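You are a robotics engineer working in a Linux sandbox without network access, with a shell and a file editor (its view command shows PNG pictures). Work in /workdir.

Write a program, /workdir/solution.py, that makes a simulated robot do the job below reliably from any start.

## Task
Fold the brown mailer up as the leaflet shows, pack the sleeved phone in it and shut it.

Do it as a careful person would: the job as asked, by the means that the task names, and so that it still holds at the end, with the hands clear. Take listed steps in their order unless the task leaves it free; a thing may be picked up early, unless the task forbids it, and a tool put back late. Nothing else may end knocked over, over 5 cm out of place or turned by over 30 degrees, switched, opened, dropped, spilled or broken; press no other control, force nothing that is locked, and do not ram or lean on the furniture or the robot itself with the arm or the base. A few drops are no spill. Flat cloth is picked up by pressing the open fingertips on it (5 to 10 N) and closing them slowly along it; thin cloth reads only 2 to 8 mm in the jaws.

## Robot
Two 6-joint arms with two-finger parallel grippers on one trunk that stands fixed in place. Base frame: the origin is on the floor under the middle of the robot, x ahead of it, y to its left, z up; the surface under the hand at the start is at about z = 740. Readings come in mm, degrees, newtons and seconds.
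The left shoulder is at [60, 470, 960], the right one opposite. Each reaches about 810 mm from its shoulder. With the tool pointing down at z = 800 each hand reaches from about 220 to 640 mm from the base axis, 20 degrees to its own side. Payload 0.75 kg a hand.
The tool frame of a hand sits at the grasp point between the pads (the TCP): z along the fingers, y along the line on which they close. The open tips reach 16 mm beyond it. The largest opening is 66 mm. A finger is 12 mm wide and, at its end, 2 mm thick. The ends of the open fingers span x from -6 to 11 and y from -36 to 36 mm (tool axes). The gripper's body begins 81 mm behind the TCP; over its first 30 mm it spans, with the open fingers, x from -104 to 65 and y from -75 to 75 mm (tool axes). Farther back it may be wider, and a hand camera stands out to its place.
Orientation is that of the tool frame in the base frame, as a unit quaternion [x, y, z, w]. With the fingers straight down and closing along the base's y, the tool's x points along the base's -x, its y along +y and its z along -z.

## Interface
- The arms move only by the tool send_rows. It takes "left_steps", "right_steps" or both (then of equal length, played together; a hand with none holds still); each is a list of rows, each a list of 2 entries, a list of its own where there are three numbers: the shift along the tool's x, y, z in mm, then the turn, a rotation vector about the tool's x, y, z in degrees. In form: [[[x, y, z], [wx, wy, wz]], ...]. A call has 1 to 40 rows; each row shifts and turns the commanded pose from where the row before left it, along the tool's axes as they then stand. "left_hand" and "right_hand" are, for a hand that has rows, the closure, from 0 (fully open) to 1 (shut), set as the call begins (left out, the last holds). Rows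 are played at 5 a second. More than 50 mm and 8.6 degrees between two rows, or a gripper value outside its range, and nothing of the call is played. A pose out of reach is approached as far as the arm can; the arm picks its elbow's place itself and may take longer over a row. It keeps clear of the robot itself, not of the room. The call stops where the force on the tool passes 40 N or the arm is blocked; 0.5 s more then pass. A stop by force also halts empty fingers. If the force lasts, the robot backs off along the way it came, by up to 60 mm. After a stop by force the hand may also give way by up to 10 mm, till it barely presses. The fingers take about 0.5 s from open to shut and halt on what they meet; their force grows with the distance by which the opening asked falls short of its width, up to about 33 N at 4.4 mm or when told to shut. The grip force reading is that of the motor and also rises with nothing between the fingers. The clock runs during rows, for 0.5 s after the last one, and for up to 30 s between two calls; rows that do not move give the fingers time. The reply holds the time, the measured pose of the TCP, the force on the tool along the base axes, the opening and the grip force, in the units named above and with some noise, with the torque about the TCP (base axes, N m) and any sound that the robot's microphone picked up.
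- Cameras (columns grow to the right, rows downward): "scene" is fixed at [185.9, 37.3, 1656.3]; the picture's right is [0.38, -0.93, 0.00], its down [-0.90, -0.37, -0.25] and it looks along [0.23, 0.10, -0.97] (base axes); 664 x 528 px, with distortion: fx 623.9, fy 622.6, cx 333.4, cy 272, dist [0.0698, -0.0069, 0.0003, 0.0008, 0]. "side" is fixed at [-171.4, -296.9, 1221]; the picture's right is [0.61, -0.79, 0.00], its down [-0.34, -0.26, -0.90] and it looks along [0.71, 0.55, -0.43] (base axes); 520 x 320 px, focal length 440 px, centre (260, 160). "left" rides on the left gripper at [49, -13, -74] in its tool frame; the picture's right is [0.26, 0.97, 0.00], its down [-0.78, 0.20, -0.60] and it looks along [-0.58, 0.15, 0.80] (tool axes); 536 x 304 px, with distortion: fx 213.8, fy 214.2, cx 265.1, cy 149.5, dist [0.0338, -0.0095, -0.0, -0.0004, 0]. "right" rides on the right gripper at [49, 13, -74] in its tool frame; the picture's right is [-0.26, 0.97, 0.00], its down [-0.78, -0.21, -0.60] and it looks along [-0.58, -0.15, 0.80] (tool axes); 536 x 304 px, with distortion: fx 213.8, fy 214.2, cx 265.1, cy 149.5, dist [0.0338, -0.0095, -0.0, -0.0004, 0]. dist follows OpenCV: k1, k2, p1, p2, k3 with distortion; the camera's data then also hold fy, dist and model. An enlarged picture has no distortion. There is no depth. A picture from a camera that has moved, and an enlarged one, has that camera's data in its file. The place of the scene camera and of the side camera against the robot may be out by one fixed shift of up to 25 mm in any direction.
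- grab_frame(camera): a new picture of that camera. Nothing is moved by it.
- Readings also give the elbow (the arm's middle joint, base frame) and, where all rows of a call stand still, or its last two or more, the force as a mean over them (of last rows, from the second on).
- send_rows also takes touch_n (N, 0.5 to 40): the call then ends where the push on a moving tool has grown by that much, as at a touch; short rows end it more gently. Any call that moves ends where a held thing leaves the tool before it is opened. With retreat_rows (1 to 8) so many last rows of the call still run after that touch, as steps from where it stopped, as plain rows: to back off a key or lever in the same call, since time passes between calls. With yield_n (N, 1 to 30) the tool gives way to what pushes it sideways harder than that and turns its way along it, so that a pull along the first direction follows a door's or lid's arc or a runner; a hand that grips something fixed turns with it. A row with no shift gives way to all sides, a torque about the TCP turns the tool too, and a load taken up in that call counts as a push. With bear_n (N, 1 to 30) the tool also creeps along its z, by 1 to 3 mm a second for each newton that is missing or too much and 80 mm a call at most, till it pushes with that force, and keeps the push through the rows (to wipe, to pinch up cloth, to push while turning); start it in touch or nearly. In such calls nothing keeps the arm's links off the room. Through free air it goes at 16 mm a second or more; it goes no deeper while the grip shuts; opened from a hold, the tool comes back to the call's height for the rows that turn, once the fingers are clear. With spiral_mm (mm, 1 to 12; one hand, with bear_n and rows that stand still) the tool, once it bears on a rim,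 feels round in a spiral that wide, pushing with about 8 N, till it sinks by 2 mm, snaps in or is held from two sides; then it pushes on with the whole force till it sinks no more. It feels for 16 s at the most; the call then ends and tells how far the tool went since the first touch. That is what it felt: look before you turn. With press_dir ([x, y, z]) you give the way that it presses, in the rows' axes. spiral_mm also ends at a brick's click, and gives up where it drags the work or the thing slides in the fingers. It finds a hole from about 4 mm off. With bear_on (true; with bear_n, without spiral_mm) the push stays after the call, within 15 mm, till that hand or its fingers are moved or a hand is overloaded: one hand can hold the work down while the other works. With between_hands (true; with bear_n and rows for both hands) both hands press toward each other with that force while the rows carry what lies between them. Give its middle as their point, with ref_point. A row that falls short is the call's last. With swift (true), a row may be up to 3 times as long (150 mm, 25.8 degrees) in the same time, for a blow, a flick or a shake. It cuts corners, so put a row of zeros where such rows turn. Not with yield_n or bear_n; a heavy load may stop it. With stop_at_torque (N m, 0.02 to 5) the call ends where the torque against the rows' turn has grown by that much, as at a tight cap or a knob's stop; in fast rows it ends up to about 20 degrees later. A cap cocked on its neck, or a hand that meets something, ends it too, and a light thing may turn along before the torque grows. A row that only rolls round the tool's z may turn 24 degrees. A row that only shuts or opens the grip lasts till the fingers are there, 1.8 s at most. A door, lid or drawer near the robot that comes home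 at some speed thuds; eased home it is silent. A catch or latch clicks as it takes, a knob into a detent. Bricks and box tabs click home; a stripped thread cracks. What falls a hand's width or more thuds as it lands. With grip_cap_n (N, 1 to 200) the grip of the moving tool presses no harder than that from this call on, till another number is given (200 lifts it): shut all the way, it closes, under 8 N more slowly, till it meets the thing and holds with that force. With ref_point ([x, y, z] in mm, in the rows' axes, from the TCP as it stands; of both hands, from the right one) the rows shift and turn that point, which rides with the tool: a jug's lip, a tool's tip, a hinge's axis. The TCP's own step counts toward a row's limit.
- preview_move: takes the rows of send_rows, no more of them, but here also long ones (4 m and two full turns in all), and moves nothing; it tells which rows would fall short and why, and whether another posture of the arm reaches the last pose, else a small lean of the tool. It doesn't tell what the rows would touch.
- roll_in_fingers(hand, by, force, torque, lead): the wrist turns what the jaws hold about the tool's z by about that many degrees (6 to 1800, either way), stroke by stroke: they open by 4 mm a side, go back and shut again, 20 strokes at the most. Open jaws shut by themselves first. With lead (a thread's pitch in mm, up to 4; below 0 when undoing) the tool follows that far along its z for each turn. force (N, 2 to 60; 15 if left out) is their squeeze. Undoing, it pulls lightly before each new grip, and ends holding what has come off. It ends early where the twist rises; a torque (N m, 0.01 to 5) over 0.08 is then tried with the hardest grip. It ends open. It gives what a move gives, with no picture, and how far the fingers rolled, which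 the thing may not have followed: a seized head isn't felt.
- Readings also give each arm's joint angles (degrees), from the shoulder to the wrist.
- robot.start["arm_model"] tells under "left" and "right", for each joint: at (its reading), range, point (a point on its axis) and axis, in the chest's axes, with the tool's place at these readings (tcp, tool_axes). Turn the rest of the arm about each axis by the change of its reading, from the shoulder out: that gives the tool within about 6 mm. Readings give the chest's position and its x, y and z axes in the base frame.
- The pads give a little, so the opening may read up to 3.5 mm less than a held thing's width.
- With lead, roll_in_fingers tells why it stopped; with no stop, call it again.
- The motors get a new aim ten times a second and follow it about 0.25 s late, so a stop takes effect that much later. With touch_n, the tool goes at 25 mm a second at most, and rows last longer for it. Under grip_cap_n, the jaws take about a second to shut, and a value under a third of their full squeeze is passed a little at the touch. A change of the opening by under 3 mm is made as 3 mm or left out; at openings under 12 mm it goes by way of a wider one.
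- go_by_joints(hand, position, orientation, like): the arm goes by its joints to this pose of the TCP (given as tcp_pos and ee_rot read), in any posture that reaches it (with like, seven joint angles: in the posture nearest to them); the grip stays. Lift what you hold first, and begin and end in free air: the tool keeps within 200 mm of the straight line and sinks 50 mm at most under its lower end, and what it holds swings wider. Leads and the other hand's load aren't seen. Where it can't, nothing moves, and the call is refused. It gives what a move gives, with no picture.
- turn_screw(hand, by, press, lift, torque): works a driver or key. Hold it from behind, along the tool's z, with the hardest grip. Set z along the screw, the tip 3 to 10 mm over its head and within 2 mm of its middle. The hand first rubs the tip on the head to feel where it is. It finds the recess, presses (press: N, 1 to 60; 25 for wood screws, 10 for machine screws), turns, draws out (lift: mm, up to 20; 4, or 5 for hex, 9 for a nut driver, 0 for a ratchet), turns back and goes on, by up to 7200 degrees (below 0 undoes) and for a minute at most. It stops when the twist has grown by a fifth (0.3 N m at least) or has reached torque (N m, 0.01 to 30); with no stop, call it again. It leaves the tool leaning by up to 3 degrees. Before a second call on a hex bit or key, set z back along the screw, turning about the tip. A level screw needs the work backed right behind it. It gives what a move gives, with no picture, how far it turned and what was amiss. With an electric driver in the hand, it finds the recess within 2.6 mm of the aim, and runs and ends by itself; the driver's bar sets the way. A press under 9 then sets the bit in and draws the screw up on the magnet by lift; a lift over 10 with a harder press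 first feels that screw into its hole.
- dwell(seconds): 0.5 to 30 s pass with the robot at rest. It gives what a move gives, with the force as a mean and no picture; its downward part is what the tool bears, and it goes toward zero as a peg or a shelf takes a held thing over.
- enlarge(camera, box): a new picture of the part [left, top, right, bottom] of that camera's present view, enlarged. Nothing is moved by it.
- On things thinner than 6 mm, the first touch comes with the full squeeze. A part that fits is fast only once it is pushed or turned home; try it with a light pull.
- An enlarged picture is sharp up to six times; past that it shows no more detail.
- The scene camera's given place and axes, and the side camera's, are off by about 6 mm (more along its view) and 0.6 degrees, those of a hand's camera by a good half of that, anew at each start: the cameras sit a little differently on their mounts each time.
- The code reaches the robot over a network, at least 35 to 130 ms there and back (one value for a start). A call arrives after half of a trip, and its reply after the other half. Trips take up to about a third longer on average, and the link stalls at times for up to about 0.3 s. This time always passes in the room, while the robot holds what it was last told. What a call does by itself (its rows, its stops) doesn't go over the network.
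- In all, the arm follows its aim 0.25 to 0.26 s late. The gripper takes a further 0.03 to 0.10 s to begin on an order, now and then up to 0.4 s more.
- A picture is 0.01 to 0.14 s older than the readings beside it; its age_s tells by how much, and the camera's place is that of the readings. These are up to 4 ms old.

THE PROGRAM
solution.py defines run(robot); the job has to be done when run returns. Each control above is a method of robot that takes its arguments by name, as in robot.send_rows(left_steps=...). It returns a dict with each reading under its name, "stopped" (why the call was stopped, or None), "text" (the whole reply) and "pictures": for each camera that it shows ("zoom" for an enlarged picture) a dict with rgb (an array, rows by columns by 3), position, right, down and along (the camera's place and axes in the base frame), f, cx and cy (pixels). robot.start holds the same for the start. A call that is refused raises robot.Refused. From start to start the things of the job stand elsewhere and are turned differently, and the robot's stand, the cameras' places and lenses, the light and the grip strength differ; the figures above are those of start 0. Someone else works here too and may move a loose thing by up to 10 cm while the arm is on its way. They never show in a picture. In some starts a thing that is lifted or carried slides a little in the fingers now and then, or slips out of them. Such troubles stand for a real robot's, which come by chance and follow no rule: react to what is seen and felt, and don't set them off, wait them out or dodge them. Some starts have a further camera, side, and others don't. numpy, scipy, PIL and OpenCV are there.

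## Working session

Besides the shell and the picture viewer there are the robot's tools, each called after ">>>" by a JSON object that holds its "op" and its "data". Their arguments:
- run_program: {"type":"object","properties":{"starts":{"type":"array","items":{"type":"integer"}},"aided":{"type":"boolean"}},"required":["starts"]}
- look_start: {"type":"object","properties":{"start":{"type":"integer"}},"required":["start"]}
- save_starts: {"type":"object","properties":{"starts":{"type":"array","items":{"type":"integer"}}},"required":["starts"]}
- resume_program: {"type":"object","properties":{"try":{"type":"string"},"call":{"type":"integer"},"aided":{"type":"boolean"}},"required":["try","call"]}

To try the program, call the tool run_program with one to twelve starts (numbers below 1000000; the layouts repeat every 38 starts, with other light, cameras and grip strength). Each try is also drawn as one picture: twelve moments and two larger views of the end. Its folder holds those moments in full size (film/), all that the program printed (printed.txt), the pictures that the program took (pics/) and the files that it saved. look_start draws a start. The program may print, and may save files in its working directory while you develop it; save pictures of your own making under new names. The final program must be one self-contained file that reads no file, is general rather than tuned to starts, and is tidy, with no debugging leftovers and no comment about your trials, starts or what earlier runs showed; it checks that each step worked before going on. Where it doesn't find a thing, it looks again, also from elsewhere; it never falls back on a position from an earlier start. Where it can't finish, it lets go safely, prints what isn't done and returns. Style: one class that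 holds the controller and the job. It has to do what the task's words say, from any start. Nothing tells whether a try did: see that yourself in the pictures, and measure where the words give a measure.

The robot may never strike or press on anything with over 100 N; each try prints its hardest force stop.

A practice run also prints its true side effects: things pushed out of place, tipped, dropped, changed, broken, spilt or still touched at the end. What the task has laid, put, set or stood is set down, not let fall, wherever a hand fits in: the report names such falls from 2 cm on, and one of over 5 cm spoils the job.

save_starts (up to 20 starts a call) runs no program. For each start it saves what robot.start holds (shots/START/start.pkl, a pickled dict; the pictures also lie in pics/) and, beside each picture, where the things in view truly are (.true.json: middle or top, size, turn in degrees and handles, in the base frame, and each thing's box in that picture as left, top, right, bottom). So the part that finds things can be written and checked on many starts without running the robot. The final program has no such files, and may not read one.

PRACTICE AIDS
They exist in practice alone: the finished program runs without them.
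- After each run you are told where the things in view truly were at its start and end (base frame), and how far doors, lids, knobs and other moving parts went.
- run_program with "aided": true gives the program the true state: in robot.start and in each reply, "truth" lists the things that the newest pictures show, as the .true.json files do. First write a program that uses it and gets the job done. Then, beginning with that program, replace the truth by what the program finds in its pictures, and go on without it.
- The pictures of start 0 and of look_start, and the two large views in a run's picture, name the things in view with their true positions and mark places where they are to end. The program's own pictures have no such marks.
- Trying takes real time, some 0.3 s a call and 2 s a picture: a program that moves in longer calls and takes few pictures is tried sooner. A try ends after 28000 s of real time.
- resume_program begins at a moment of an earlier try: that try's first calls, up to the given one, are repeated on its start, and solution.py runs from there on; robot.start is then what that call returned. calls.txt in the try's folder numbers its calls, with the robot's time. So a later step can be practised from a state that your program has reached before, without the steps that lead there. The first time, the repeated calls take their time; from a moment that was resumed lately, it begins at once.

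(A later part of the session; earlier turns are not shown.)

```bash
cd /workdir; cat src/e_ops.py
```

```text
    # ------------------------------------------------------------ holding and sliding things

    def at(self, position, axes, point=TIP):
        """Tool pose from a position and axes in the mailer's frame."""
        return self.box @ place(position, axes, point)

    def along(self, vector):
        """A vector or axes of the mailer's frame in base axes."""
        return self.box[:3, :3] @ np.asarray(vector, float)

    def frame(self, name, **angles):
        """The frame of a panel, with some creases at other angles than they now have."""
        return panel_frames(self.box, {**self.angle, **angles})[name]

    def latched(self, hand):
        return f'{hand} outer' in self.fixed

    def hold(self, hand, position, axes, opening=OPEN, force=14):
        """Hold the mailer down with the fingertips, at a position in its frame."""
        corners = [np.array([u, v * (opening / 2 + 2), TIP[2]]) for u in (-2.5, 9.5) for v in (-1, 1)]
        low = min((axes @ corner)[2] for corner in corners)
        self.contact[hand] = np.mean([corner for corner in corners if (axes @ corner)[2] < low + .1], axis=0)
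        target = self.at(position, axes, self.contact[hand])
        self.enter(hand, above(target, 50), opening)
        self.press(hand, target, force)

    def hold_side(self, hand):
        """Hold the mailer down by the side flap next to a hand, be it flat or latched."""
        s = END[hand]
        self.hold(hand, (s * 88, 0, RIM) if self.latched(hand) else (s * 112, 0, CARD), aim(90 + s * 90, 45), 40)

    def keep_clear(self, poses, angles):
        """Poses of the mailer, shifted to keep its raised parts off the robot's stand and all of it off the
        leaflet. Where it is too narrow between the two, they are taken to a lane farther left."""
        def limits(box):
            x, y, z = apply(box, outline).T
            most = (np.interp(y, ACROSS, self.far) + LEAFLET_LEAN * (z - TABLE) - x).min() - 10
            return (STAND_FRONT - 4 - x[z > TABLE + 20]).max(initial=-200), most

        def aside(lane):
            return [pose((0, max(0, lane - box[1, 3]), 0)) @ box for box in poses]

        def cost(lane):
            return lane + 20 * max(0, *(least - most for least, most in map(limits, aside(lane))))

        outline = carried(frame_stack(np.eye(4), angles)[EDGE_PANEL], EDGE_POINT)
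        rightmost = round(min(LANE, *(box[1, 3] for box in poses)))
        poses = aside(min(range(LANE, rightmost - 11, -10), key=cost))
        return [pose((max(least, min(0, most)), 0, 0)) @ box for box, (least, most) in zip(poses, map(limits, poses))]

    def route(self, goal):
        """Poses that turn the mailer about its middle on its way to a goal."""
        middle = pose(BLANK_MIDDLE)
        poses = self.keep_clear([p @ inv(middle) for p in between(self.box @ middle, goal @ middle)], self.angle)
        legs = [(a, b) for a, b in zip([self.box] + poses, poses + [goal]) if not near(a, b, 1, .2)]
        return [self.box] + [p for a, b in legs for p in between(a, b, 12, 4)[1:]]

    def best_lean(self, hand, spot, route):
        """The lean of a hand that leaves most room while it stays on a spot of the mailer, and that room."""
        probes = np.linspace(0, len(route) - 1, 4).astype(int)
        rooms = {lean: min(12, self.room(hand, self.finger_track(hand, spot, route, lean, probes)))
                 for lean in (8, 16, 26, 36)}
        return max(rooms.items(), key=lambda item: item[1])

    def finger_track(self, hand, spot, route, lean=None, picks=None):
        """Tool poses that keep the fingertips on a spot of the mailer along a route, or some picks of it."""
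        lean = lean or self.best_lean(hand, spot, route)[0]
        boxes, midway = route if picks is None else [route[i] for i in picks], yaw_of(route[len(route) // 2])
        places = [(apply(box, spot), wrap(yaw_of(box) - midway)) for box in boxes]
        return [place(position, upright(hand, position, heading, lean)) for position, heading in places]

    def slide_blank(self, goal):
        """Drag the flat blank with both hands toward a goal, as far as one hold allows.
        Where only one hand reaches it, that hand pulls it closer."""
        def usable(hand):
            return [spot for spot in spots if min(apply(box, spot)[0] for box in route) > self.edge + 20
                    and self.best_lean(hand, spot, route)[1] > 5]

        def drag(holds):
            self.drag({hand: self.finger_track(hand, spot, route) for hand, spot in holds})

        inside = cv2.erode(np.uint8(BLANK > 0), square(57), borderValue=0)
        spots = [(x, y, CARD) for x in range(-168, 169, 28) for y in range(-84, 226, 28)
                 if inside[2 * (y + BLANK_CORNER[1]), 2 * (x + BLANK_CORNER[0])]]
        whole, turn = self.route(goal), abs(wrap(yaw_of(goal) - yaw_of(self.box)))
        for part in np.array([1, .7, .4, .2]) * min(1, 75 / max(1, turn)):
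            route = whole[:max(2, round(part * len(whole)))]
            middle = route[len(route) // 2]
            gaps = {pair: apply(middle, pair[0]) - apply(middle, pair[1])
                    for pair in itertools.product(*map(usable, HANDS))}
            pairs = [(min(gap[1], 280) - .5 * abs(gap[0]), pair) for pair, gap in gaps.items() if gap[1] > 200]
            if pairs:
                drag(zip(HANDS, max(pairs)[1]))
                return
        route = self.route(pose(apply(goal, BLANK_MIDDLE) - apply(self.box, BLANK_MIDDLE)) @ self.box)
        choices = [(norm(spot - BLANK_MIDDLE), (hand, spot)) for hand in HANDS for spot in usable(hand)]
        if not choices:
            raise Trouble('the blank is out of reach')
        drag([min(choices)[1]])

    def tow(self, route):
        """Drag the mailer along a route with a hand on each of its side flaps."""
        tracks = {}
        for hand, s in END.items():
            spot = (s * 88, -6, 52) if self.latched(hand) else (s * 112, -6, 7)
            ways = [[box @ place(spot, aim(90 + s * turn, 44)) for box in route] for turn in (90, 110, 130)]
            tracks[hand] = max(ways, key=lambda track: min(4, self.room(hand, track)))
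        self.drag(tracks, 9, 0)

    def drag(self, tracks, force=7, opening=12):
        """Press on the mailer and slide it, each hand along its track, to the end or till a fingertip drops off."""
        def height(hand):
            return apply(self.where(hand), TIP)[2]

        for hand, track in tracks.items():
            self.contact[hand] = TIP
            self.enter(hand, above(track[0], 30), opening, out=50, up=60)
            self.press(hand, track[0], force)
        for first in range(0, min(map(len, tracks.values())) - 1, 6):
            commands, heights = {}, {hand: height(hand) for hand in tracks}
            for hand, track in tracks.items():
                lift = heights[hand] - apply(track[first], TIP)[2]
                poses = [above(target, lift) for target in track[first:first + 7]]
                moves = np.diff([p[:3, 3] for p in poses], axis=0)
                forces = [force * (.6 * move / max(1, norm(move)) - (0, 0, 1)) for move in moves]
                path = [self.solve(hand, p) for p in poses[1:]]
                commands[hand] = self.commands(hand, path + path[-1:], forces + forces[-1:])
            self.send(commands)
            if any(height(hand) < heights[hand] - 2 for hand in tracks):
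                break
        self.dbg('dragged', 'left')
        self.dbg('dragged', 'right')
        for hand in tracks:
            self.set_gate(hand, 50, 90)
            self.leave(hand, up=25)

    def grip_track(self, hand, spot, azimuth, route):
        """Tool poses that hold a thing by a wall, at a spot in its frame, along a route, and the room they leave."""
        def tool(thing, heading, lean):
            position = apply(thing, spot)
            return place(position, upright(hand, position, yaw_of(thing) + heading, lean))

        tracks = [[tool(thing, azimuth + turn, lean) for thing in route] for lean in (0, 6, 12) for turn in (0, 180)]
        return max(((track, min(12, self.room(hand, track))) for track in tracks), key=lambda way: way[1])

    def carry(self, hand, track, squeeze=15, opening=30):
        """Take a thing by a wall and slide it along a track."""
        self.enter(hand, above(track[0], 50), opening, out=60, up=50)
        self.glide(hand, track[0], 10)
        self.stay(hand, 7, grip=0, grip_cap_n=squeeze)
        self.dbg('gripped', hand)
        self.follow(hand, track)
        self.stay(hand, 4, grip=opening - 6, grip_cap_n=FULL_SQUEEZE)
        self.shift(hand, (0, 0, 50), 12)
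        self.set_gate(hand, 80, 50)
        self.leave(hand)

    def carry_tray(self, goal, avoid):
        """Slide the tray by a side of its rim that is well away from some points."""
        def merit(grip):
            spot = apply(self.tray, grip[0])
            return min(norm(avoid[:, :2] - spot[:2], axis=1).min(), 40) + grip[1] / 6 - .05 * spot[1]

        grips = [((x * 63, y * 93, 5.5), 90 * abs(x)) for x, y in ((1, 0), (-1, 0), (0, 1), (0, -1))]
        track, _ = self.grip_track('right', *max(grips, key=merit), between(self.tray, goal))
        self.carry('right', track, 30, 24)

    # ------------------------------------------------------------ bending flaps

    def pry(self, hand, crease, inward, roll, width):
        """Pinch a flat flap between its edge and a fingertip behind its crease, and tip it up off the table.
        `crease` is a point on the crease, and `inward` the azimuth from the flap's edge toward it.
        The hand first rocks from one fingertip to the other, to feel how it has both of them down."""
        def tilt(angle):
            return place(pivot, self.along(aim(inward, 90 + angle, roll)), self.contact[hand])

        def heights():
            return apply(self.where(hand), [fingertip(finger, opening) for finger in (inner, -inner)])[:, 2]

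        def gripping():
            return self.reply[hand + '_gripper_force'] > 3

        way = np.array([cos(inward), sin(inward), 0])
        inner, opening = np.sign(aim(inward, 90, roll)[:, 1] @ way), width + 11
        weight, squeeze = PRY_EFFORTS[self.slips % len(PRY_EFFORTS)]
        self.slips += 1
        self.contact[hand] = fingertip(inner, opening)
        start = self.at((*crease, CARD) + 4 * way, aim(inward, 91, roll), self.contact[hand])
        self.enter(hand, above(start, 30), opening, out=60)
        self.press(hand, start, 16)
        self.dbg('pressed', hand)
        pivot, inner_height = apply(self.wanted(hand), self.contact[hand]), heights()[0]
        self.follow(hand, [above(tilt(a), opening * sin(max(0, -4 - a))) for a in steps(1, -8, 1.5)])
        touch_heights, level = (inner_height, heights()[1]), -8
        for _ in range(2):
            level -= math.degrees((np.diff(heights() - touch_heights)[0] + .2) / opening)
            self.glide(hand, tilt(level), 2, 1)
        self.stay(hand, 9, self.along(3 * way - (0, 0, weight)), grip=width - 12, grip_cap_n=squeeze)
        self.dbg('pinched', hand)
        if self.opening(hand) < width - 8:
            raise Trouble('the fingers missed the edge of the flap')
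        self.contact[hand] = fingertip(inner, self.opening(hand))
        last = level + 3
        self.follow(hand, [tilt(a) for a in steps(level, last, .3)])
        self.dbg('lifted', hand)
        for angle, seconds in ((23, 4), (31, 9)):
            ahead = [a for a in steps(last, angle + level, .6) if self.room(hand, [tilt(a)]) > 1]
            if ahead and gripping():
                self.follow(hand, [tilt(a) for a in ahead])
                self.dbg('lifted', hand)
                self.wait(seconds)
                last = ahead[-1]
        if gripping():
            self.slips = 0
        self.dbg('held', hand)
        self.follow(hand, [tilt(a) for a in steps(last, last / 2, 2)])
        self.bear(hand, (0, 0, -2), 3)
        self.stay(hand, 3, (0, 0, 3), grip=opening, grip_cap_n=FULL_SQUEEZE)
        self.force[hand] = NO_FORCE
        self.back_off(hand, 40, 10)
        self.leave(hand)

    def raise_flap(self, hand, crease, inward, axes, edge, first, last, force, opening=30, overlap=7, further=None):
        """Get a finger behind the edge of a flap and carry the flap round its crease, from one angle to another.
        `edge` gives the edge's span for an angle. `further` may go on from there, and gives the way back."""
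        def at(angle):
            slope = max(angle, dip)
            a, z = edge(angle) - MID * np.array([sin(angle), cos(angle)])
            tip = min(overlap, (z - 4.5) / sin(dip))
            return self.at((*crease, z - tip * sin(slope)) + (a + tip * cos(slope)) * way, axes, point)

        way = np.array([cos(inward), sin(inward), 0])
        outer = -np.sign(axes[:, 1] @ (way + (0, 0, 1)))
        dip = atan2(-outer * axes[:, 1] @ way, -outer * axes[2, 1])
        self.contact[hand] = point = fingertip(outer, opening)
        axis, size = self.along(way), max(3, 250 / norm(edge(0)))
        outside = pose(-40 * axis) @ at(first)
        self.enter(hand, above(outside, 15 + overlap), opening, out=30)
        self.glide(hand, above(outside, 7), 8)
        self.creep(hand, at(first), 4, 1, NO_FORCE, 3, touch_n=20)
        self.dbg('under', hand)
        angles = steps(first, last, size)
        forces = [force * min(1, (a - first) / 12) * (sin(a) * axis + (0, 0, cos(a))) for a in angles]
        extra = self.bend(hand, [at(a) for a in angles], forces, 4)
        self.follow(hand, [pose(extra) @ at(last)])
        self.dbg('there', hand)
        way_back = further() if further else []
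        self.wait(12)
        self.dbg('held', hand)
        self.stay(hand, 3, NO_FORCE)
        for target in way_back + [at(last)]:
            self.glide(hand, target, 8, 3)
        self.follow(hand, [at(a) for a in steps(last, max(first, .5 * last), size)])
        self.shift(hand, -15 * axis + (0, 0, 10))
        self.dbg('off', hand)
        self.shift(hand, (0, 0, 15 + overlap))
        self.set_gate(hand, 60, 60)
        self.leave(hand)

    def push_round(self, hand, name, spot, axes, last, force, finger=0, opening=0):
        """Push a flap round its crease, past where it is to stand, and let it spring back.
        `axes` gives the tool's axes for an angle of the flap."""
        def frame(angle):
            return self.frame(name, **{name: angle})

        def at(angle):
            return touching(frame(angle), spot, self.along(axes(angle)), finger, opening)

        first = self.angle[name]
        start = at(first - 17)
        self.contact[hand] = fingertip(finger, opening)
        self.enter(hand, start @ pose((0, 0, -45)), 2 * opening, out=60, up=50)
        self.glide(hand, start, 10, touch_n=20)
        self.stay(hand, 3, grip=opening)
        angles = steps(first - 17, last, 6)
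        forces = [force * np.clip((a - first) / 30, 0, 1) * frame(a)[:3, 2] for a in angles]
        extra = self.bend(hand, [at(a) for a in angles], forces, 4)
        self.follow(hand, [pose(extra) @ at(last)])
        self.wait(10)
        self.dbg('held', hand)
        self.force[hand] = NO_FORCE
        self.follow(hand, [at(a) for a in steps(last, .47 * last, 6)])
        self.back_off(hand, 45, 25)
        self.dbg('off', hand)
        self.set_gate(hand, 60, 50)
        self.leave(hand)

    def fold_front_ear(self, hand):
        """Straddle the ear and push it low down, so that the wall is not tipped in and the ear does not dig in."""
        def axes(angle):
            heading = -90 - s * np.interp(angle, (-90, -40, 10, 80), (150, 90, 90, 0))
            return leaning(s * np.interp(angle, (10, 80), (0, 8)), np.interp(angle, (50, 120), (-6, 0)), heading)

        s = END[hand]
        self.push_round(hand, f'{hand} front ear', (s * 128, -65, 0), axes, 147, 2, s, 24)

    def fold_back_ear(self, hand):
        """Push the ear from the side, under the wing of the lid."""
        def axes(angle):
            return leaning(s * 44, np.interp(angle, (100, 150), (0, -10)), -90)

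        s = END[hand]
        self.push_round(hand, f'{hand} back ear', (s * 128, 70, 0), axes, 148, 2)

    def lid_edge(self, back):
        """The span of the tuck flap's edge for an angle of the back wall."""
        return span((WALL, LID, TUCK), (back, self.angle['lid'], self.angle['tuck']))

    def raise_back(self, hand, force):
        """Carry the back wall over by the edge of the lid, then bear on the wall itself."""
        def further():
            stops = [touching(self.frame(name, back=136), (-10, y, 0), self.along(axes))
                     for name, y in (('lid', 170), ('back', 93))]
            for stop in stops:
                self.creep(hand, stop, 6, 1, (0, 0, -2), 3)
            self.bear(hand, force * self.along((0, -.35, -.94)), 5)
            self.dbg('borne', hand)
            return stops[::-1]

        axes = aim(-5, 58)
        self.raise_flap(hand, (-10, HALF_WIDTH), -90, axes, self.lid_edge, self.angle['back'], 134, 1.5,
                        opening=0, overlap=22, further=further)

    def raise_side(self, hand):
        """Carry a side flap up against the ears and over, and set its top crease under the back of a finger."""
        def edge(total):
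            return span((WALL, TOP, INNER), [np.interp(total, totals, crease) for crease in shapes.T])

        def axes(lean):
            return leaning(s * lean, 0, -90 + s * 10)

        def further():
            self.contact[hand] = back = np.array([3.5, -np.sign(axes(52)[2, 1]) * 25.4, -6])
            self.creep(hand, self.at((s * 86.5, -14, 49), axes(52), back), 3, 2, self.along((-s * 2, 0, -8)), 2)
            self.bear(hand, self.along((-s * 4, 0, -23)), 5)
            self.dbg('borne', hand)
            return []

        s = END[hand]
        _, top, inner = loose = [self.angle[name] for name in SIDE_FLAP[hand]]
        shapes = np.array([loose, (90, top + 8, inner + 6), (90, max(60, top + 9), max(45, inner + 7))])
        totals = shapes.sum(1)
        self.raise_flap(hand, (s * HALF_LENGTH, -14), 90 + s * 90, axes(42), edge, totals[0], totals[2], 3.5,
                        overlap=16, further=further)

    # ------------------------------------------------------------ latching a side wall

    def roll_over(self, hand):
        """Roll the top of a side flap over the ears, till the double wall stands between the fingers.
        The flap's shape is told by the total of its three creases' angles."""
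        def shape(total):
            return [np.interp(total, (first, 205, 232, 270), crease) for crease in shapes.T]

        def touch(total):
            lengths = (WALL, TOP, np.interp(total, (215, 245), (24, 36)))
            return span(lengths, shape(total)) - MID * np.array([sin(total), cos(total)])

        def push(total):
            return sin(total) * inward + (0, 0, cos(total))

        def at(total, lean=22, opening=48):
            a, z = touch(total)
            return self.at((s * (HALF_LENGTH - a), -8, z), leaning(s * lean, -7, -90), fingertip(inner, opening))

        s = END[hand]
        inward, inner = self.along((-s, 0, 0)), -s * np.sign(leaning(0, 0, -90)[0, 1])
        loose = np.array([self.angle[name] for name in SIDE_FLAP[hand]])
        first = min(200, loose.sum())
        tight = np.minimum(90, loose + (205 - first) * np.array([.45, .4, .15]))
        shapes = np.array([loose, tight, (90, 90, 52), (90, 90, 90)])
        self.contact[hand] = fingertip(inner, 48)
        self.enter(hand, pose(-22 * inward + (0, 0, 30)) @ at(first), 48, out=30, up=40)
        self.glide(hand, pose(-22 * push(first)) @ at(first), 8)
        self.glide(hand, at(first), 6)
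        totals = steps(first, 205, 6)
        forces = [4 * min(1, 1.3 * (total - first) / (205 - first)) * push(total) for total in totals]
        self.bend(hand, [at(total) for total in totals], forces, 3)
        for total, lean, down in ((205, 20, 4), (218, 16, 4), (232, 10, 4), (245, 0, 3)):
            a, z = touch(total)
            opening = max((a - wall[0] + MID) * cos(lean) + (z - wall[1]) * sin(lean)
                          for wall in (span((r,), shape(total)[:1]) for r in (z - 28 * sin(lean), WALL)))
            self.force[hand] = (90 - tight[0]) / 8 * inward - (0, 0, down)
            self.glide(hand, at(total, lean, opening), 3, 2, grip=opening + 2)
            self.dbg(f'roll {total}', hand)

    def astride(self, hand, lean=0, z=15):
        """Tool pose with a side wall between the fingers."""
        s = END[hand]
        return self.at((s * (90.5 - .2 * abs(lean)), -8, z), leaning(s * lean, -7, -90))

    def pinch_wall(self, hand):
        """Pinch a double wall. Its tabs rub over the base, so the hand rocks to lift the inner wall along;
        once they are over their slots, the fingers ease off and stroke the wall down."""
        self.contact[hand], self.force[hand] = TIP, NO_FORCE
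        for squeeze in (15, 18, 22, 28):
            self.glide(hand, self.astride(hand, -5, 14), 2, 2, grip=0, grip_cap_n=8)
            self.dbg('leant', hand)
            self.stay(hand, 5, grip=0, grip_cap_n=squeeze)
            self.dbg('pinched', hand)
            self.glide(hand, self.astride(hand, 6, 16), 1, 1)
            self.dbg('rocked', hand)
            if self.opening(hand) < 11.5:
                break
        else:
            raise Trouble('the double wall did not close')
        self.glide(hand, self.astride(hand, -3), 1, 1, grip=0, grip_cap_n=16)
        self.dbg('back', hand)
        for squeeze in (12, 9):
            self.stay(hand, 10, (0, 0, -18), grip=0, grip_cap_n=squeeze)
            self.dbg('pulled', hand)
        self.bear(hand, NO_FORCE, grip=26, grip_cap_n=FULL_SQUEEZE)
        self.dbg('opened', hand)
        self.shift(hand, (0, 0, 58), 12)

    def seat_tabs(self, hand):
        """Press the top of a double wall flat, and along it till both of its tabs have clicked."""
        s = END[hand]
        for y in (-4, 16, -26):
            top = self.at((s * 86.7, y, 49), leaning(s * 2, -14 - .3 * max(y, 0), -90))
            self.glide(hand, above(top, 18), grip=0)
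            self.press(hand, top, 14)
            self.stay(hand, 6, (0, 0, -22))
            self.dbg('pressed', hand)
            self.stay(hand, 3, NO_FORCE)
            self.shift(hand, (0, 0, 18), 12)
            self.dbg('seated', hand)
            if self.clicks >= 2:
                break
        self.set_gate(hand, 80, 60, top)
        self.leave(hand)
```

```bash
cd /workdir; cat src/a_base.py
```

```text
"""Fold the brown mailer, pack the sleeved phone in it and shut it.

The job follows the leaflet: front and back walls up, ears in, side walls up and rolled over till their tabs
click, phone in, wings and tuck flap bent, lid shut. Each crease is bent past its angle and held there, since
card springs back. After each step, a model of the mailer is fitted to new pictures; a step that has not worked
is done again.

Lengths are in mm, angles in degrees and forces in N. A pose is a 4 x 4 matrix. The mailer's frame has its
origin under the middle of the base panel, x along its length and y toward the lid.
"""
import itertools
import math
import re
from contextlib import suppress
from types import SimpleNamespace

import cv2
import numpy as np
from numpy.linalg import inv, norm
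from scipy.optimize import least_squares
from scipy.spatial.transform import Rotation


# ---------------------------------------------------------------- geometry

TABLE = 740.


def sin(angle):
    return np.sin(np.radians(angle))


def cos(angle):
    return np.cos(np.radians(angle))


def atan2(y, x):
    return math.degrees(math.atan2(y, x))


def wrap(angle):
    return (angle + 180) % 360 - 180


def rot(x=0., y=0., z=0.):
    """Rotation matrix of a rotation vector."""
    angle = math.sqrt(x * x + y * y + z * z)
    if angle < 1e-9:
        return np.eye(3)
    k = np.array([[0, -z, y], [z, 0, -x], [-y, x, 0]]) / angle
    return np.eye(3) + sin(angle) * k + (1 - cos(angle)) * k @ k


def rotvec(matrix):
    return np.degrees(Rotation.from_matrix(matrix).as_rotvec())


def pose(position=(0, 0, 0), turn=np.eye(3)):
    result = np.eye(4)
    result[:3, :3], result[:3, 3] = turn, position
    return result


def apply(frame, points):
    return np.asarray(points, float) @ frame[:3, :3].T + frame[:3, 3]


def above(frame, height):
    return pose((0, 0, height)) @ frame


def on_table(x, y, yaw):
    return pose((x, y, TABLE), rot(z=yaw))


def yaw_of(frame):
    return atan2(frame[1, 0], frame[0, 0])


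def near(frame, other, mm, degrees):
    return norm(frame[:2, 3] - other[:2, 3]) <= mm and abs(wrap(yaw_of(frame) - yaw_of(other))) <= degrees


def steps(first, last, size):
    """Evenly spaced values after `first` up to `last`, at most `size` apart."""
    return np.linspace(first, last, max(1, math.ceil(abs(last - first) / size)) + 1)[1:]


def between(start, end, mm=8, degrees=3):
    """Poses on the table that lead evenly from one to another, both included."""
    shift, turn = end[:2, 3] - start[:2, 3], wrap(yaw_of(end) - yaw_of(start))
    count = math.ceil(max(1, norm(shift) / mm, abs(turn) / degrees))
    return [on_table(*(start[:2, 3] + shift * t), yaw_of(start) + turn * t) for t in np.linspace(0, 1, count + 1)]


# ---------------------------------------------------------------- the arms

HANDS = ('left', 'right')
SIDE = {'left': 1, 'right': -1}
OTHER = {'left': 'right', 'right': 'left'}
SHOULDER = {hand: np.array([60, 470 * SIDE[hand], 960]) for hand in HANDS}
UPPER_ARM, ELBOW_OFFSET, FOREARM, WRIST_TO_TCP = 300, 59.55, 300, 199.7
JOINT_RANGE = np.array([[-175, 175], [-104, 71], [2, 178], [-175, 175], [11, 126], [-175, 175]])
JOINT_STIFFNESS = np.radians([150, 265, 240, 70, 82, 50])   # N m per degree
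OPEN = 66.                                                  # the largest opening
FULL_SQUEEZE = 200                                          # the value that lifts the cap on the grip force
TIP = np.array([3.5, 0, 16])                                # the point between the ends of the fingers
NO_FORCE = np.zeros(3)
CAMERA_MOUNT = {'left': pose((48.7, -12.85, -73.7), rot(-31.14, -23.96, 72.43)),
                'right': pose((48.7, 12.85, -73.7), rot(-25.67, -33.37, 100.79))}
# Outer corners of the gripper's rail and cameras, in the tool frame.
GRIPPER = np.array([(x, side * y, z) for side in (-1, 1) for x, y, z in (
    (-35, 75, -81), (25, 75, -81), (-104, 23, -89), (65, 25, -74), (22, 45, -64), (30, 30, -200))])
STAND_FRONT, STAND_TOP = 182, 845                           # the room that the robot's stand takes
LANE = 130                                                  # both arms can work on the mailer so far to the left
ACROSS = np.arange(-400, 600, 2)                            # places across the table, from right to left
LEAFLET_LEAN = .5                                           # it leans back by at least so many mm for each mm up
# Azimuth, dip and roll of the left hand when it photographs the blank; the right hand mirrors them.
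SURVEY = ((40, 80, 0), (50, 80, -70), (10, 65, 0), (60, 55, -50), (105, 55, -30), (90, 55, 40), (60, 60, 100))


class Trouble(Exception):
    """A step was stopped or cannot be made."""


def links(hand, q):
    """Frames of the six joints and of the tool, for joint angles q."""
    s = SIDE[hand]
    frames = [pose(SHOULDER[hand], rot(z=-s * q[0]))]
    for shift, turn in (((0, 0, 0), rot(y=q[1])), ((ELBOW_OFFSET, 0, UPPER_ARM), rot(y=q[2] - 90)),
                        ((FOREARM - 100, 0, 0), rot(x=-s * q[3])), ((100, 0, 0), rot(y=q[4])),
                        ((100, 0, 0), rot(x=-s * q[5])), ((WRIST_TO_TCP - 100, 0, 0), rot(y=90))):
        frames.append(frames[-1] @ pose(shift, turn))
    return frames


def tool_pose(hand, q):
    return links(hand, q)[-1]


def joints_for(hand, target):
    """Joint angles for a tool pose, with the wrist bent downward."""
    s, upper = SIDE[hand], math.hypot(ELBOW_OFFSET, UPPER_ARM)
    wrist = target[:3, 3] - WRIST_TO_TCP * target[:3, 2] - SHOULDER[hand]
    out, far = math.hypot(*wrist[:2]), norm(wrist)
    spread = (upper ** 2 + far ** 2 - FOREARM ** 2) / (2 * upper * far)
    if spread > 1:
        raise Trouble(f'the {hand} hand cannot reach so far')
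    up = atan2(wrist[2], out) + math.degrees(math.acos(spread))
    q1 = -s * atan2(wrist[1], wrist[0])
    q2 = 90 - up - atan2(ELBOW_OFFSET, UPPER_ARM)
    q3 = 90 - q2 - atan2(wrist[2] - upper * sin(up), out - upper * cos(up))
    r = (rot(z=-s * q1) @ rot(y=q2 + q3 - 90)).T @ target[:3, :3] @ rot(y=-90)
    q5 = math.degrees(math.acos(np.clip(r[0, 0], -1, 1)))
    return np.array([q1, q2, q3, -s * atan2(r[1, 0], -r[2, 0]), q5, -s * atan2(r[0, 1], r[0, 2])])


def leeway(q):
    """Distance of the nearest joint from the end of its range."""
    return min((q - JOINT_RANGE[:, 0]).min(), (JOINT_RANGE[:, 1] - q).min())


def overdrive(hand, q, heading, force, point):
    """How far to command each joint beyond q: to beat its sag, to beat its friction in the way that it is
    heading (-1 to 1), and to push with a force at a point of the tool."""
    frames, s = links(hand, q), SIDE[hand]
    elbow, wrist = (math.hypot(*(frames[i][:2, 3] - frames[0][:2, 3])) / 1000 for i in (2, 4))
    sag = np.array([0, .21 + .25 * elbow + 2.3 * wrist, .21 + .37 * (wrist - elbow), 0, .02, 0])
    friction = np.array([.15, .61 + 1.84 * elbow + .2 * wrist, .41, .14, .17, .17])
    contact = apply(frames[-1], point)
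    torque = [sign * np.cross(frame[:3, axis], contact - frame[:3, 3]) @ force / 1000
              for frame, axis, sign in zip(frames, (2, 1, 1, 0, 1, 0), (-s, 1, 1, -s, 1, -s))]
    return heading * friction - sag + torque / JOINT_STIFFNESS


def aim(azimuth, dip, roll=0.):
    """Tool axes with the fingers along an azimuth, dipped below level; at roll 0 the jaws are level."""
    return rot(z=azimuth) @ rot(y=dip - 90) @ np.diag([-1., 1, -1]) @ rot(z=roll)


def upright(hand, position, heading, lean):
    """Tool axes with the fingers down, leant so that they point away from the shoulder."""
    away = np.asarray(position[:2]) - SHOULDER[hand][:2]
    away = away * lean / norm(away)
    return rot(away[1], -away[0]) @ aim(heading, 90)


def leaning(x, y, heading):
    """Tool axes with the fingers down and the wrist leant toward x and y by so many degrees."""
    return rot(-y, x) @ aim(heading, 90)


def place(position, axes, point=TIP):
    """Tool pose that brings a point of the tool to a position."""
    return pose(np.asarray(position, float) - axes @ point, axes)


def facing(position, target, roll):
    """Tool pose that has a target in the half of its camera's picture that the fingers leave free."""
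    x, y, z = np.asarray(target) - position
    return place(position, aim(atan2(y, x), atan2(-z, math.hypot(x, y)), roll) @ rot(y=18))


def fingertip(finger, opening):
    """The end of the pad of one finger (+1 or -1 along the tool's y)."""
    return TIP + (0, finger * opening / 2, 0)


def touching(frame, spot, axes, finger=0, opening=0):
    """Tool pose that has one finger, or else the shut fingers, touch a panel's outer face at a spot."""
    halves = (0, finger) if finger else (-1, 1)
    corners = np.array([(x, half * thick, z) for xs, thick, z in (((-6, 6), 2, 0), ((-13.5, 9), 11, -22))
                        for x in xs for half in halves])
    depth = (corners @ axes.T @ frame[:3, 2]).max()
    return place(apply(frame, spot) - depth * frame[:3, 2], axes, fingertip(finger, opening))


def line(start, end, mm, degrees):
    """Tool poses that take the fingertips straight from one pose to another."""
    turn = rotvec(end[:3, :3] @ start[:3, :3].T)
    first, last = apply(start, TIP), apply(end, TIP)
    count = max(1, math.ceil(norm(last - first) / mm - 1e-6), math.ceil(norm(turn) / degrees))
    return [place(first + (last - first) * t, rot(*turn * t) @ start[:3, :3]) for t in steps(0, count, 1) / count]


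# ---------------------------------------------------------------- the mailer

CARD = 2.8                                                  # thickness of the card
MID = CARD / 2
HALF_LENGTH, HALF_WIDTH = 93.2, 54                          # of the base panel
WALL, TOP, INNER, LID, TUCK = 45, 6.9, 42.2, 104.5, 39      # widths of the panels, from crease to crease
INNER_CREASE = HALF_LENGTH + WALL + TOP                     # places of creases on the flat blank
LID_CREASE = HALF_WIDTH + WALL
TUCK_CREASE = LID_CREASE + LID
RIM = 47.6                                                  # height of a latched side wall
BLANK_MIDDLE = np.array([0, 43, 0])
END = {'left': -1, 'right': 1}                              # the end of the mailer's x that each hand works on
SIDE_FLAP = {hand: [f'{hand} {part}' for part in ('outer', 'top', 'inner')] for hand in HANDS}
PRY_EFFORTS = ((20, 10.5), (25, 9.5), (17, 9))              # weight and squeeze to tip a flap up, taken in turn


def die_cut():
    """For each panel: its parent, a point on its crease, the crease's axis and its outline on the flat blank."""
    def both_ends(half):
        return half + [(-x, y) for x, y in half[::-1] if x]

    def both_sides(half):
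        return half + [(x, -y) for x, y in half[::-1]]

    front = [(0, -88.3), (5.4, -89.7), (9.4, -93.6), (10.8, -99), (90, -99), (90, -54)]
    tuck = [(77.2, 203.5), (77.2, 220.5), (75.5, 229), (70.8, 236), (63.6, 240.8), (55.2, 242.5)]
    ear = [(90, 56.4), (135.5, 56.6), (139.2, 60.6), (139.2, 81), (114.3, 95.2), (90, 96.8)]
    inner = [(145.1, 51.2), (187.3, 48.3), (187.3, 38.5), (190.1, 36.7), (190.1, 19.5), (187.3, 17.7)]
    wing = [(82, 101.3), (87.7, 102.4), (93.7, 106), (99.6, 112.3), (105.6, 121), (111.5, 132.3),
            (117.5, 145.8), (117.5, 184.5), (82, 196.8)]
    panels = {'base': (None, None, None, both_ends([(93.2, -54), (93.2, 54)])),
              'front': ('base', (0, -HALF_WIDTH), (-1, 0), both_ends(front)),
              'back': ('base', (0, HALF_WIDTH), (1, 0), both_ends([(90, 54), (90, 99)])),
              'lid': ('back', (0, LID_CREASE), (1, 0), both_ends([(82, 99), (82, 203.5)])),
              'tuck': ('lid', (0, TUCK_CREASE), (1, 0), both_ends(tuck))}
    for hand, s in END.items():
        for name, parent, crease, outline in (
                ('outer', 'base', HALF_LENGTH, both_sides([(93.2, 54), (98.5, 55.3), (138.2, 55.3)])),
                ('top', f'{hand} outer', HALF_LENGTH + WALL, both_sides([(138.2, 51.2), (145.1, 51.2)])),
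                ('inner', f'{hand} top', INNER_CREASE, both_sides(inner)),
                ('front ear', 'front', 90, [(x, -y) for x, y in ear]),
                ('back ear', 'back', 90, ear),
                ('wing', 'lid', 82, wing)):
            panels[f'{hand} {name}'] = (parent, (s * crease, 0), (0, -s), [(s * x, y) for x, y in outline])
    return panels


PANELS = die_cut()


def panel_frames(box, angles):
    """Frames that carry each panel from the flat blank to its place, for the mailer's pose and its creases' angles."""
    frames = {'base': box}
    for name, (parent, crease, axis, _) in PANELS.items():
        if parent:
            turn = rot(axis[0] * angles.get(name, 0), axis[1] * angles.get(name, 0))
            pivot = np.array([*crease, MID])
            frames[name] = frames[parent] @ pose(pivot - turn @ pivot, turn)
    return frames


def span(lengths, angles):
    """End of a chain of panels, as inward distance from its first crease and height."""
    slopes = np.cumsum(angles)
    return np.array([-np.dot(lengths, cos(slopes)), MID + np.dot(lengths, sin(slopes))])
```

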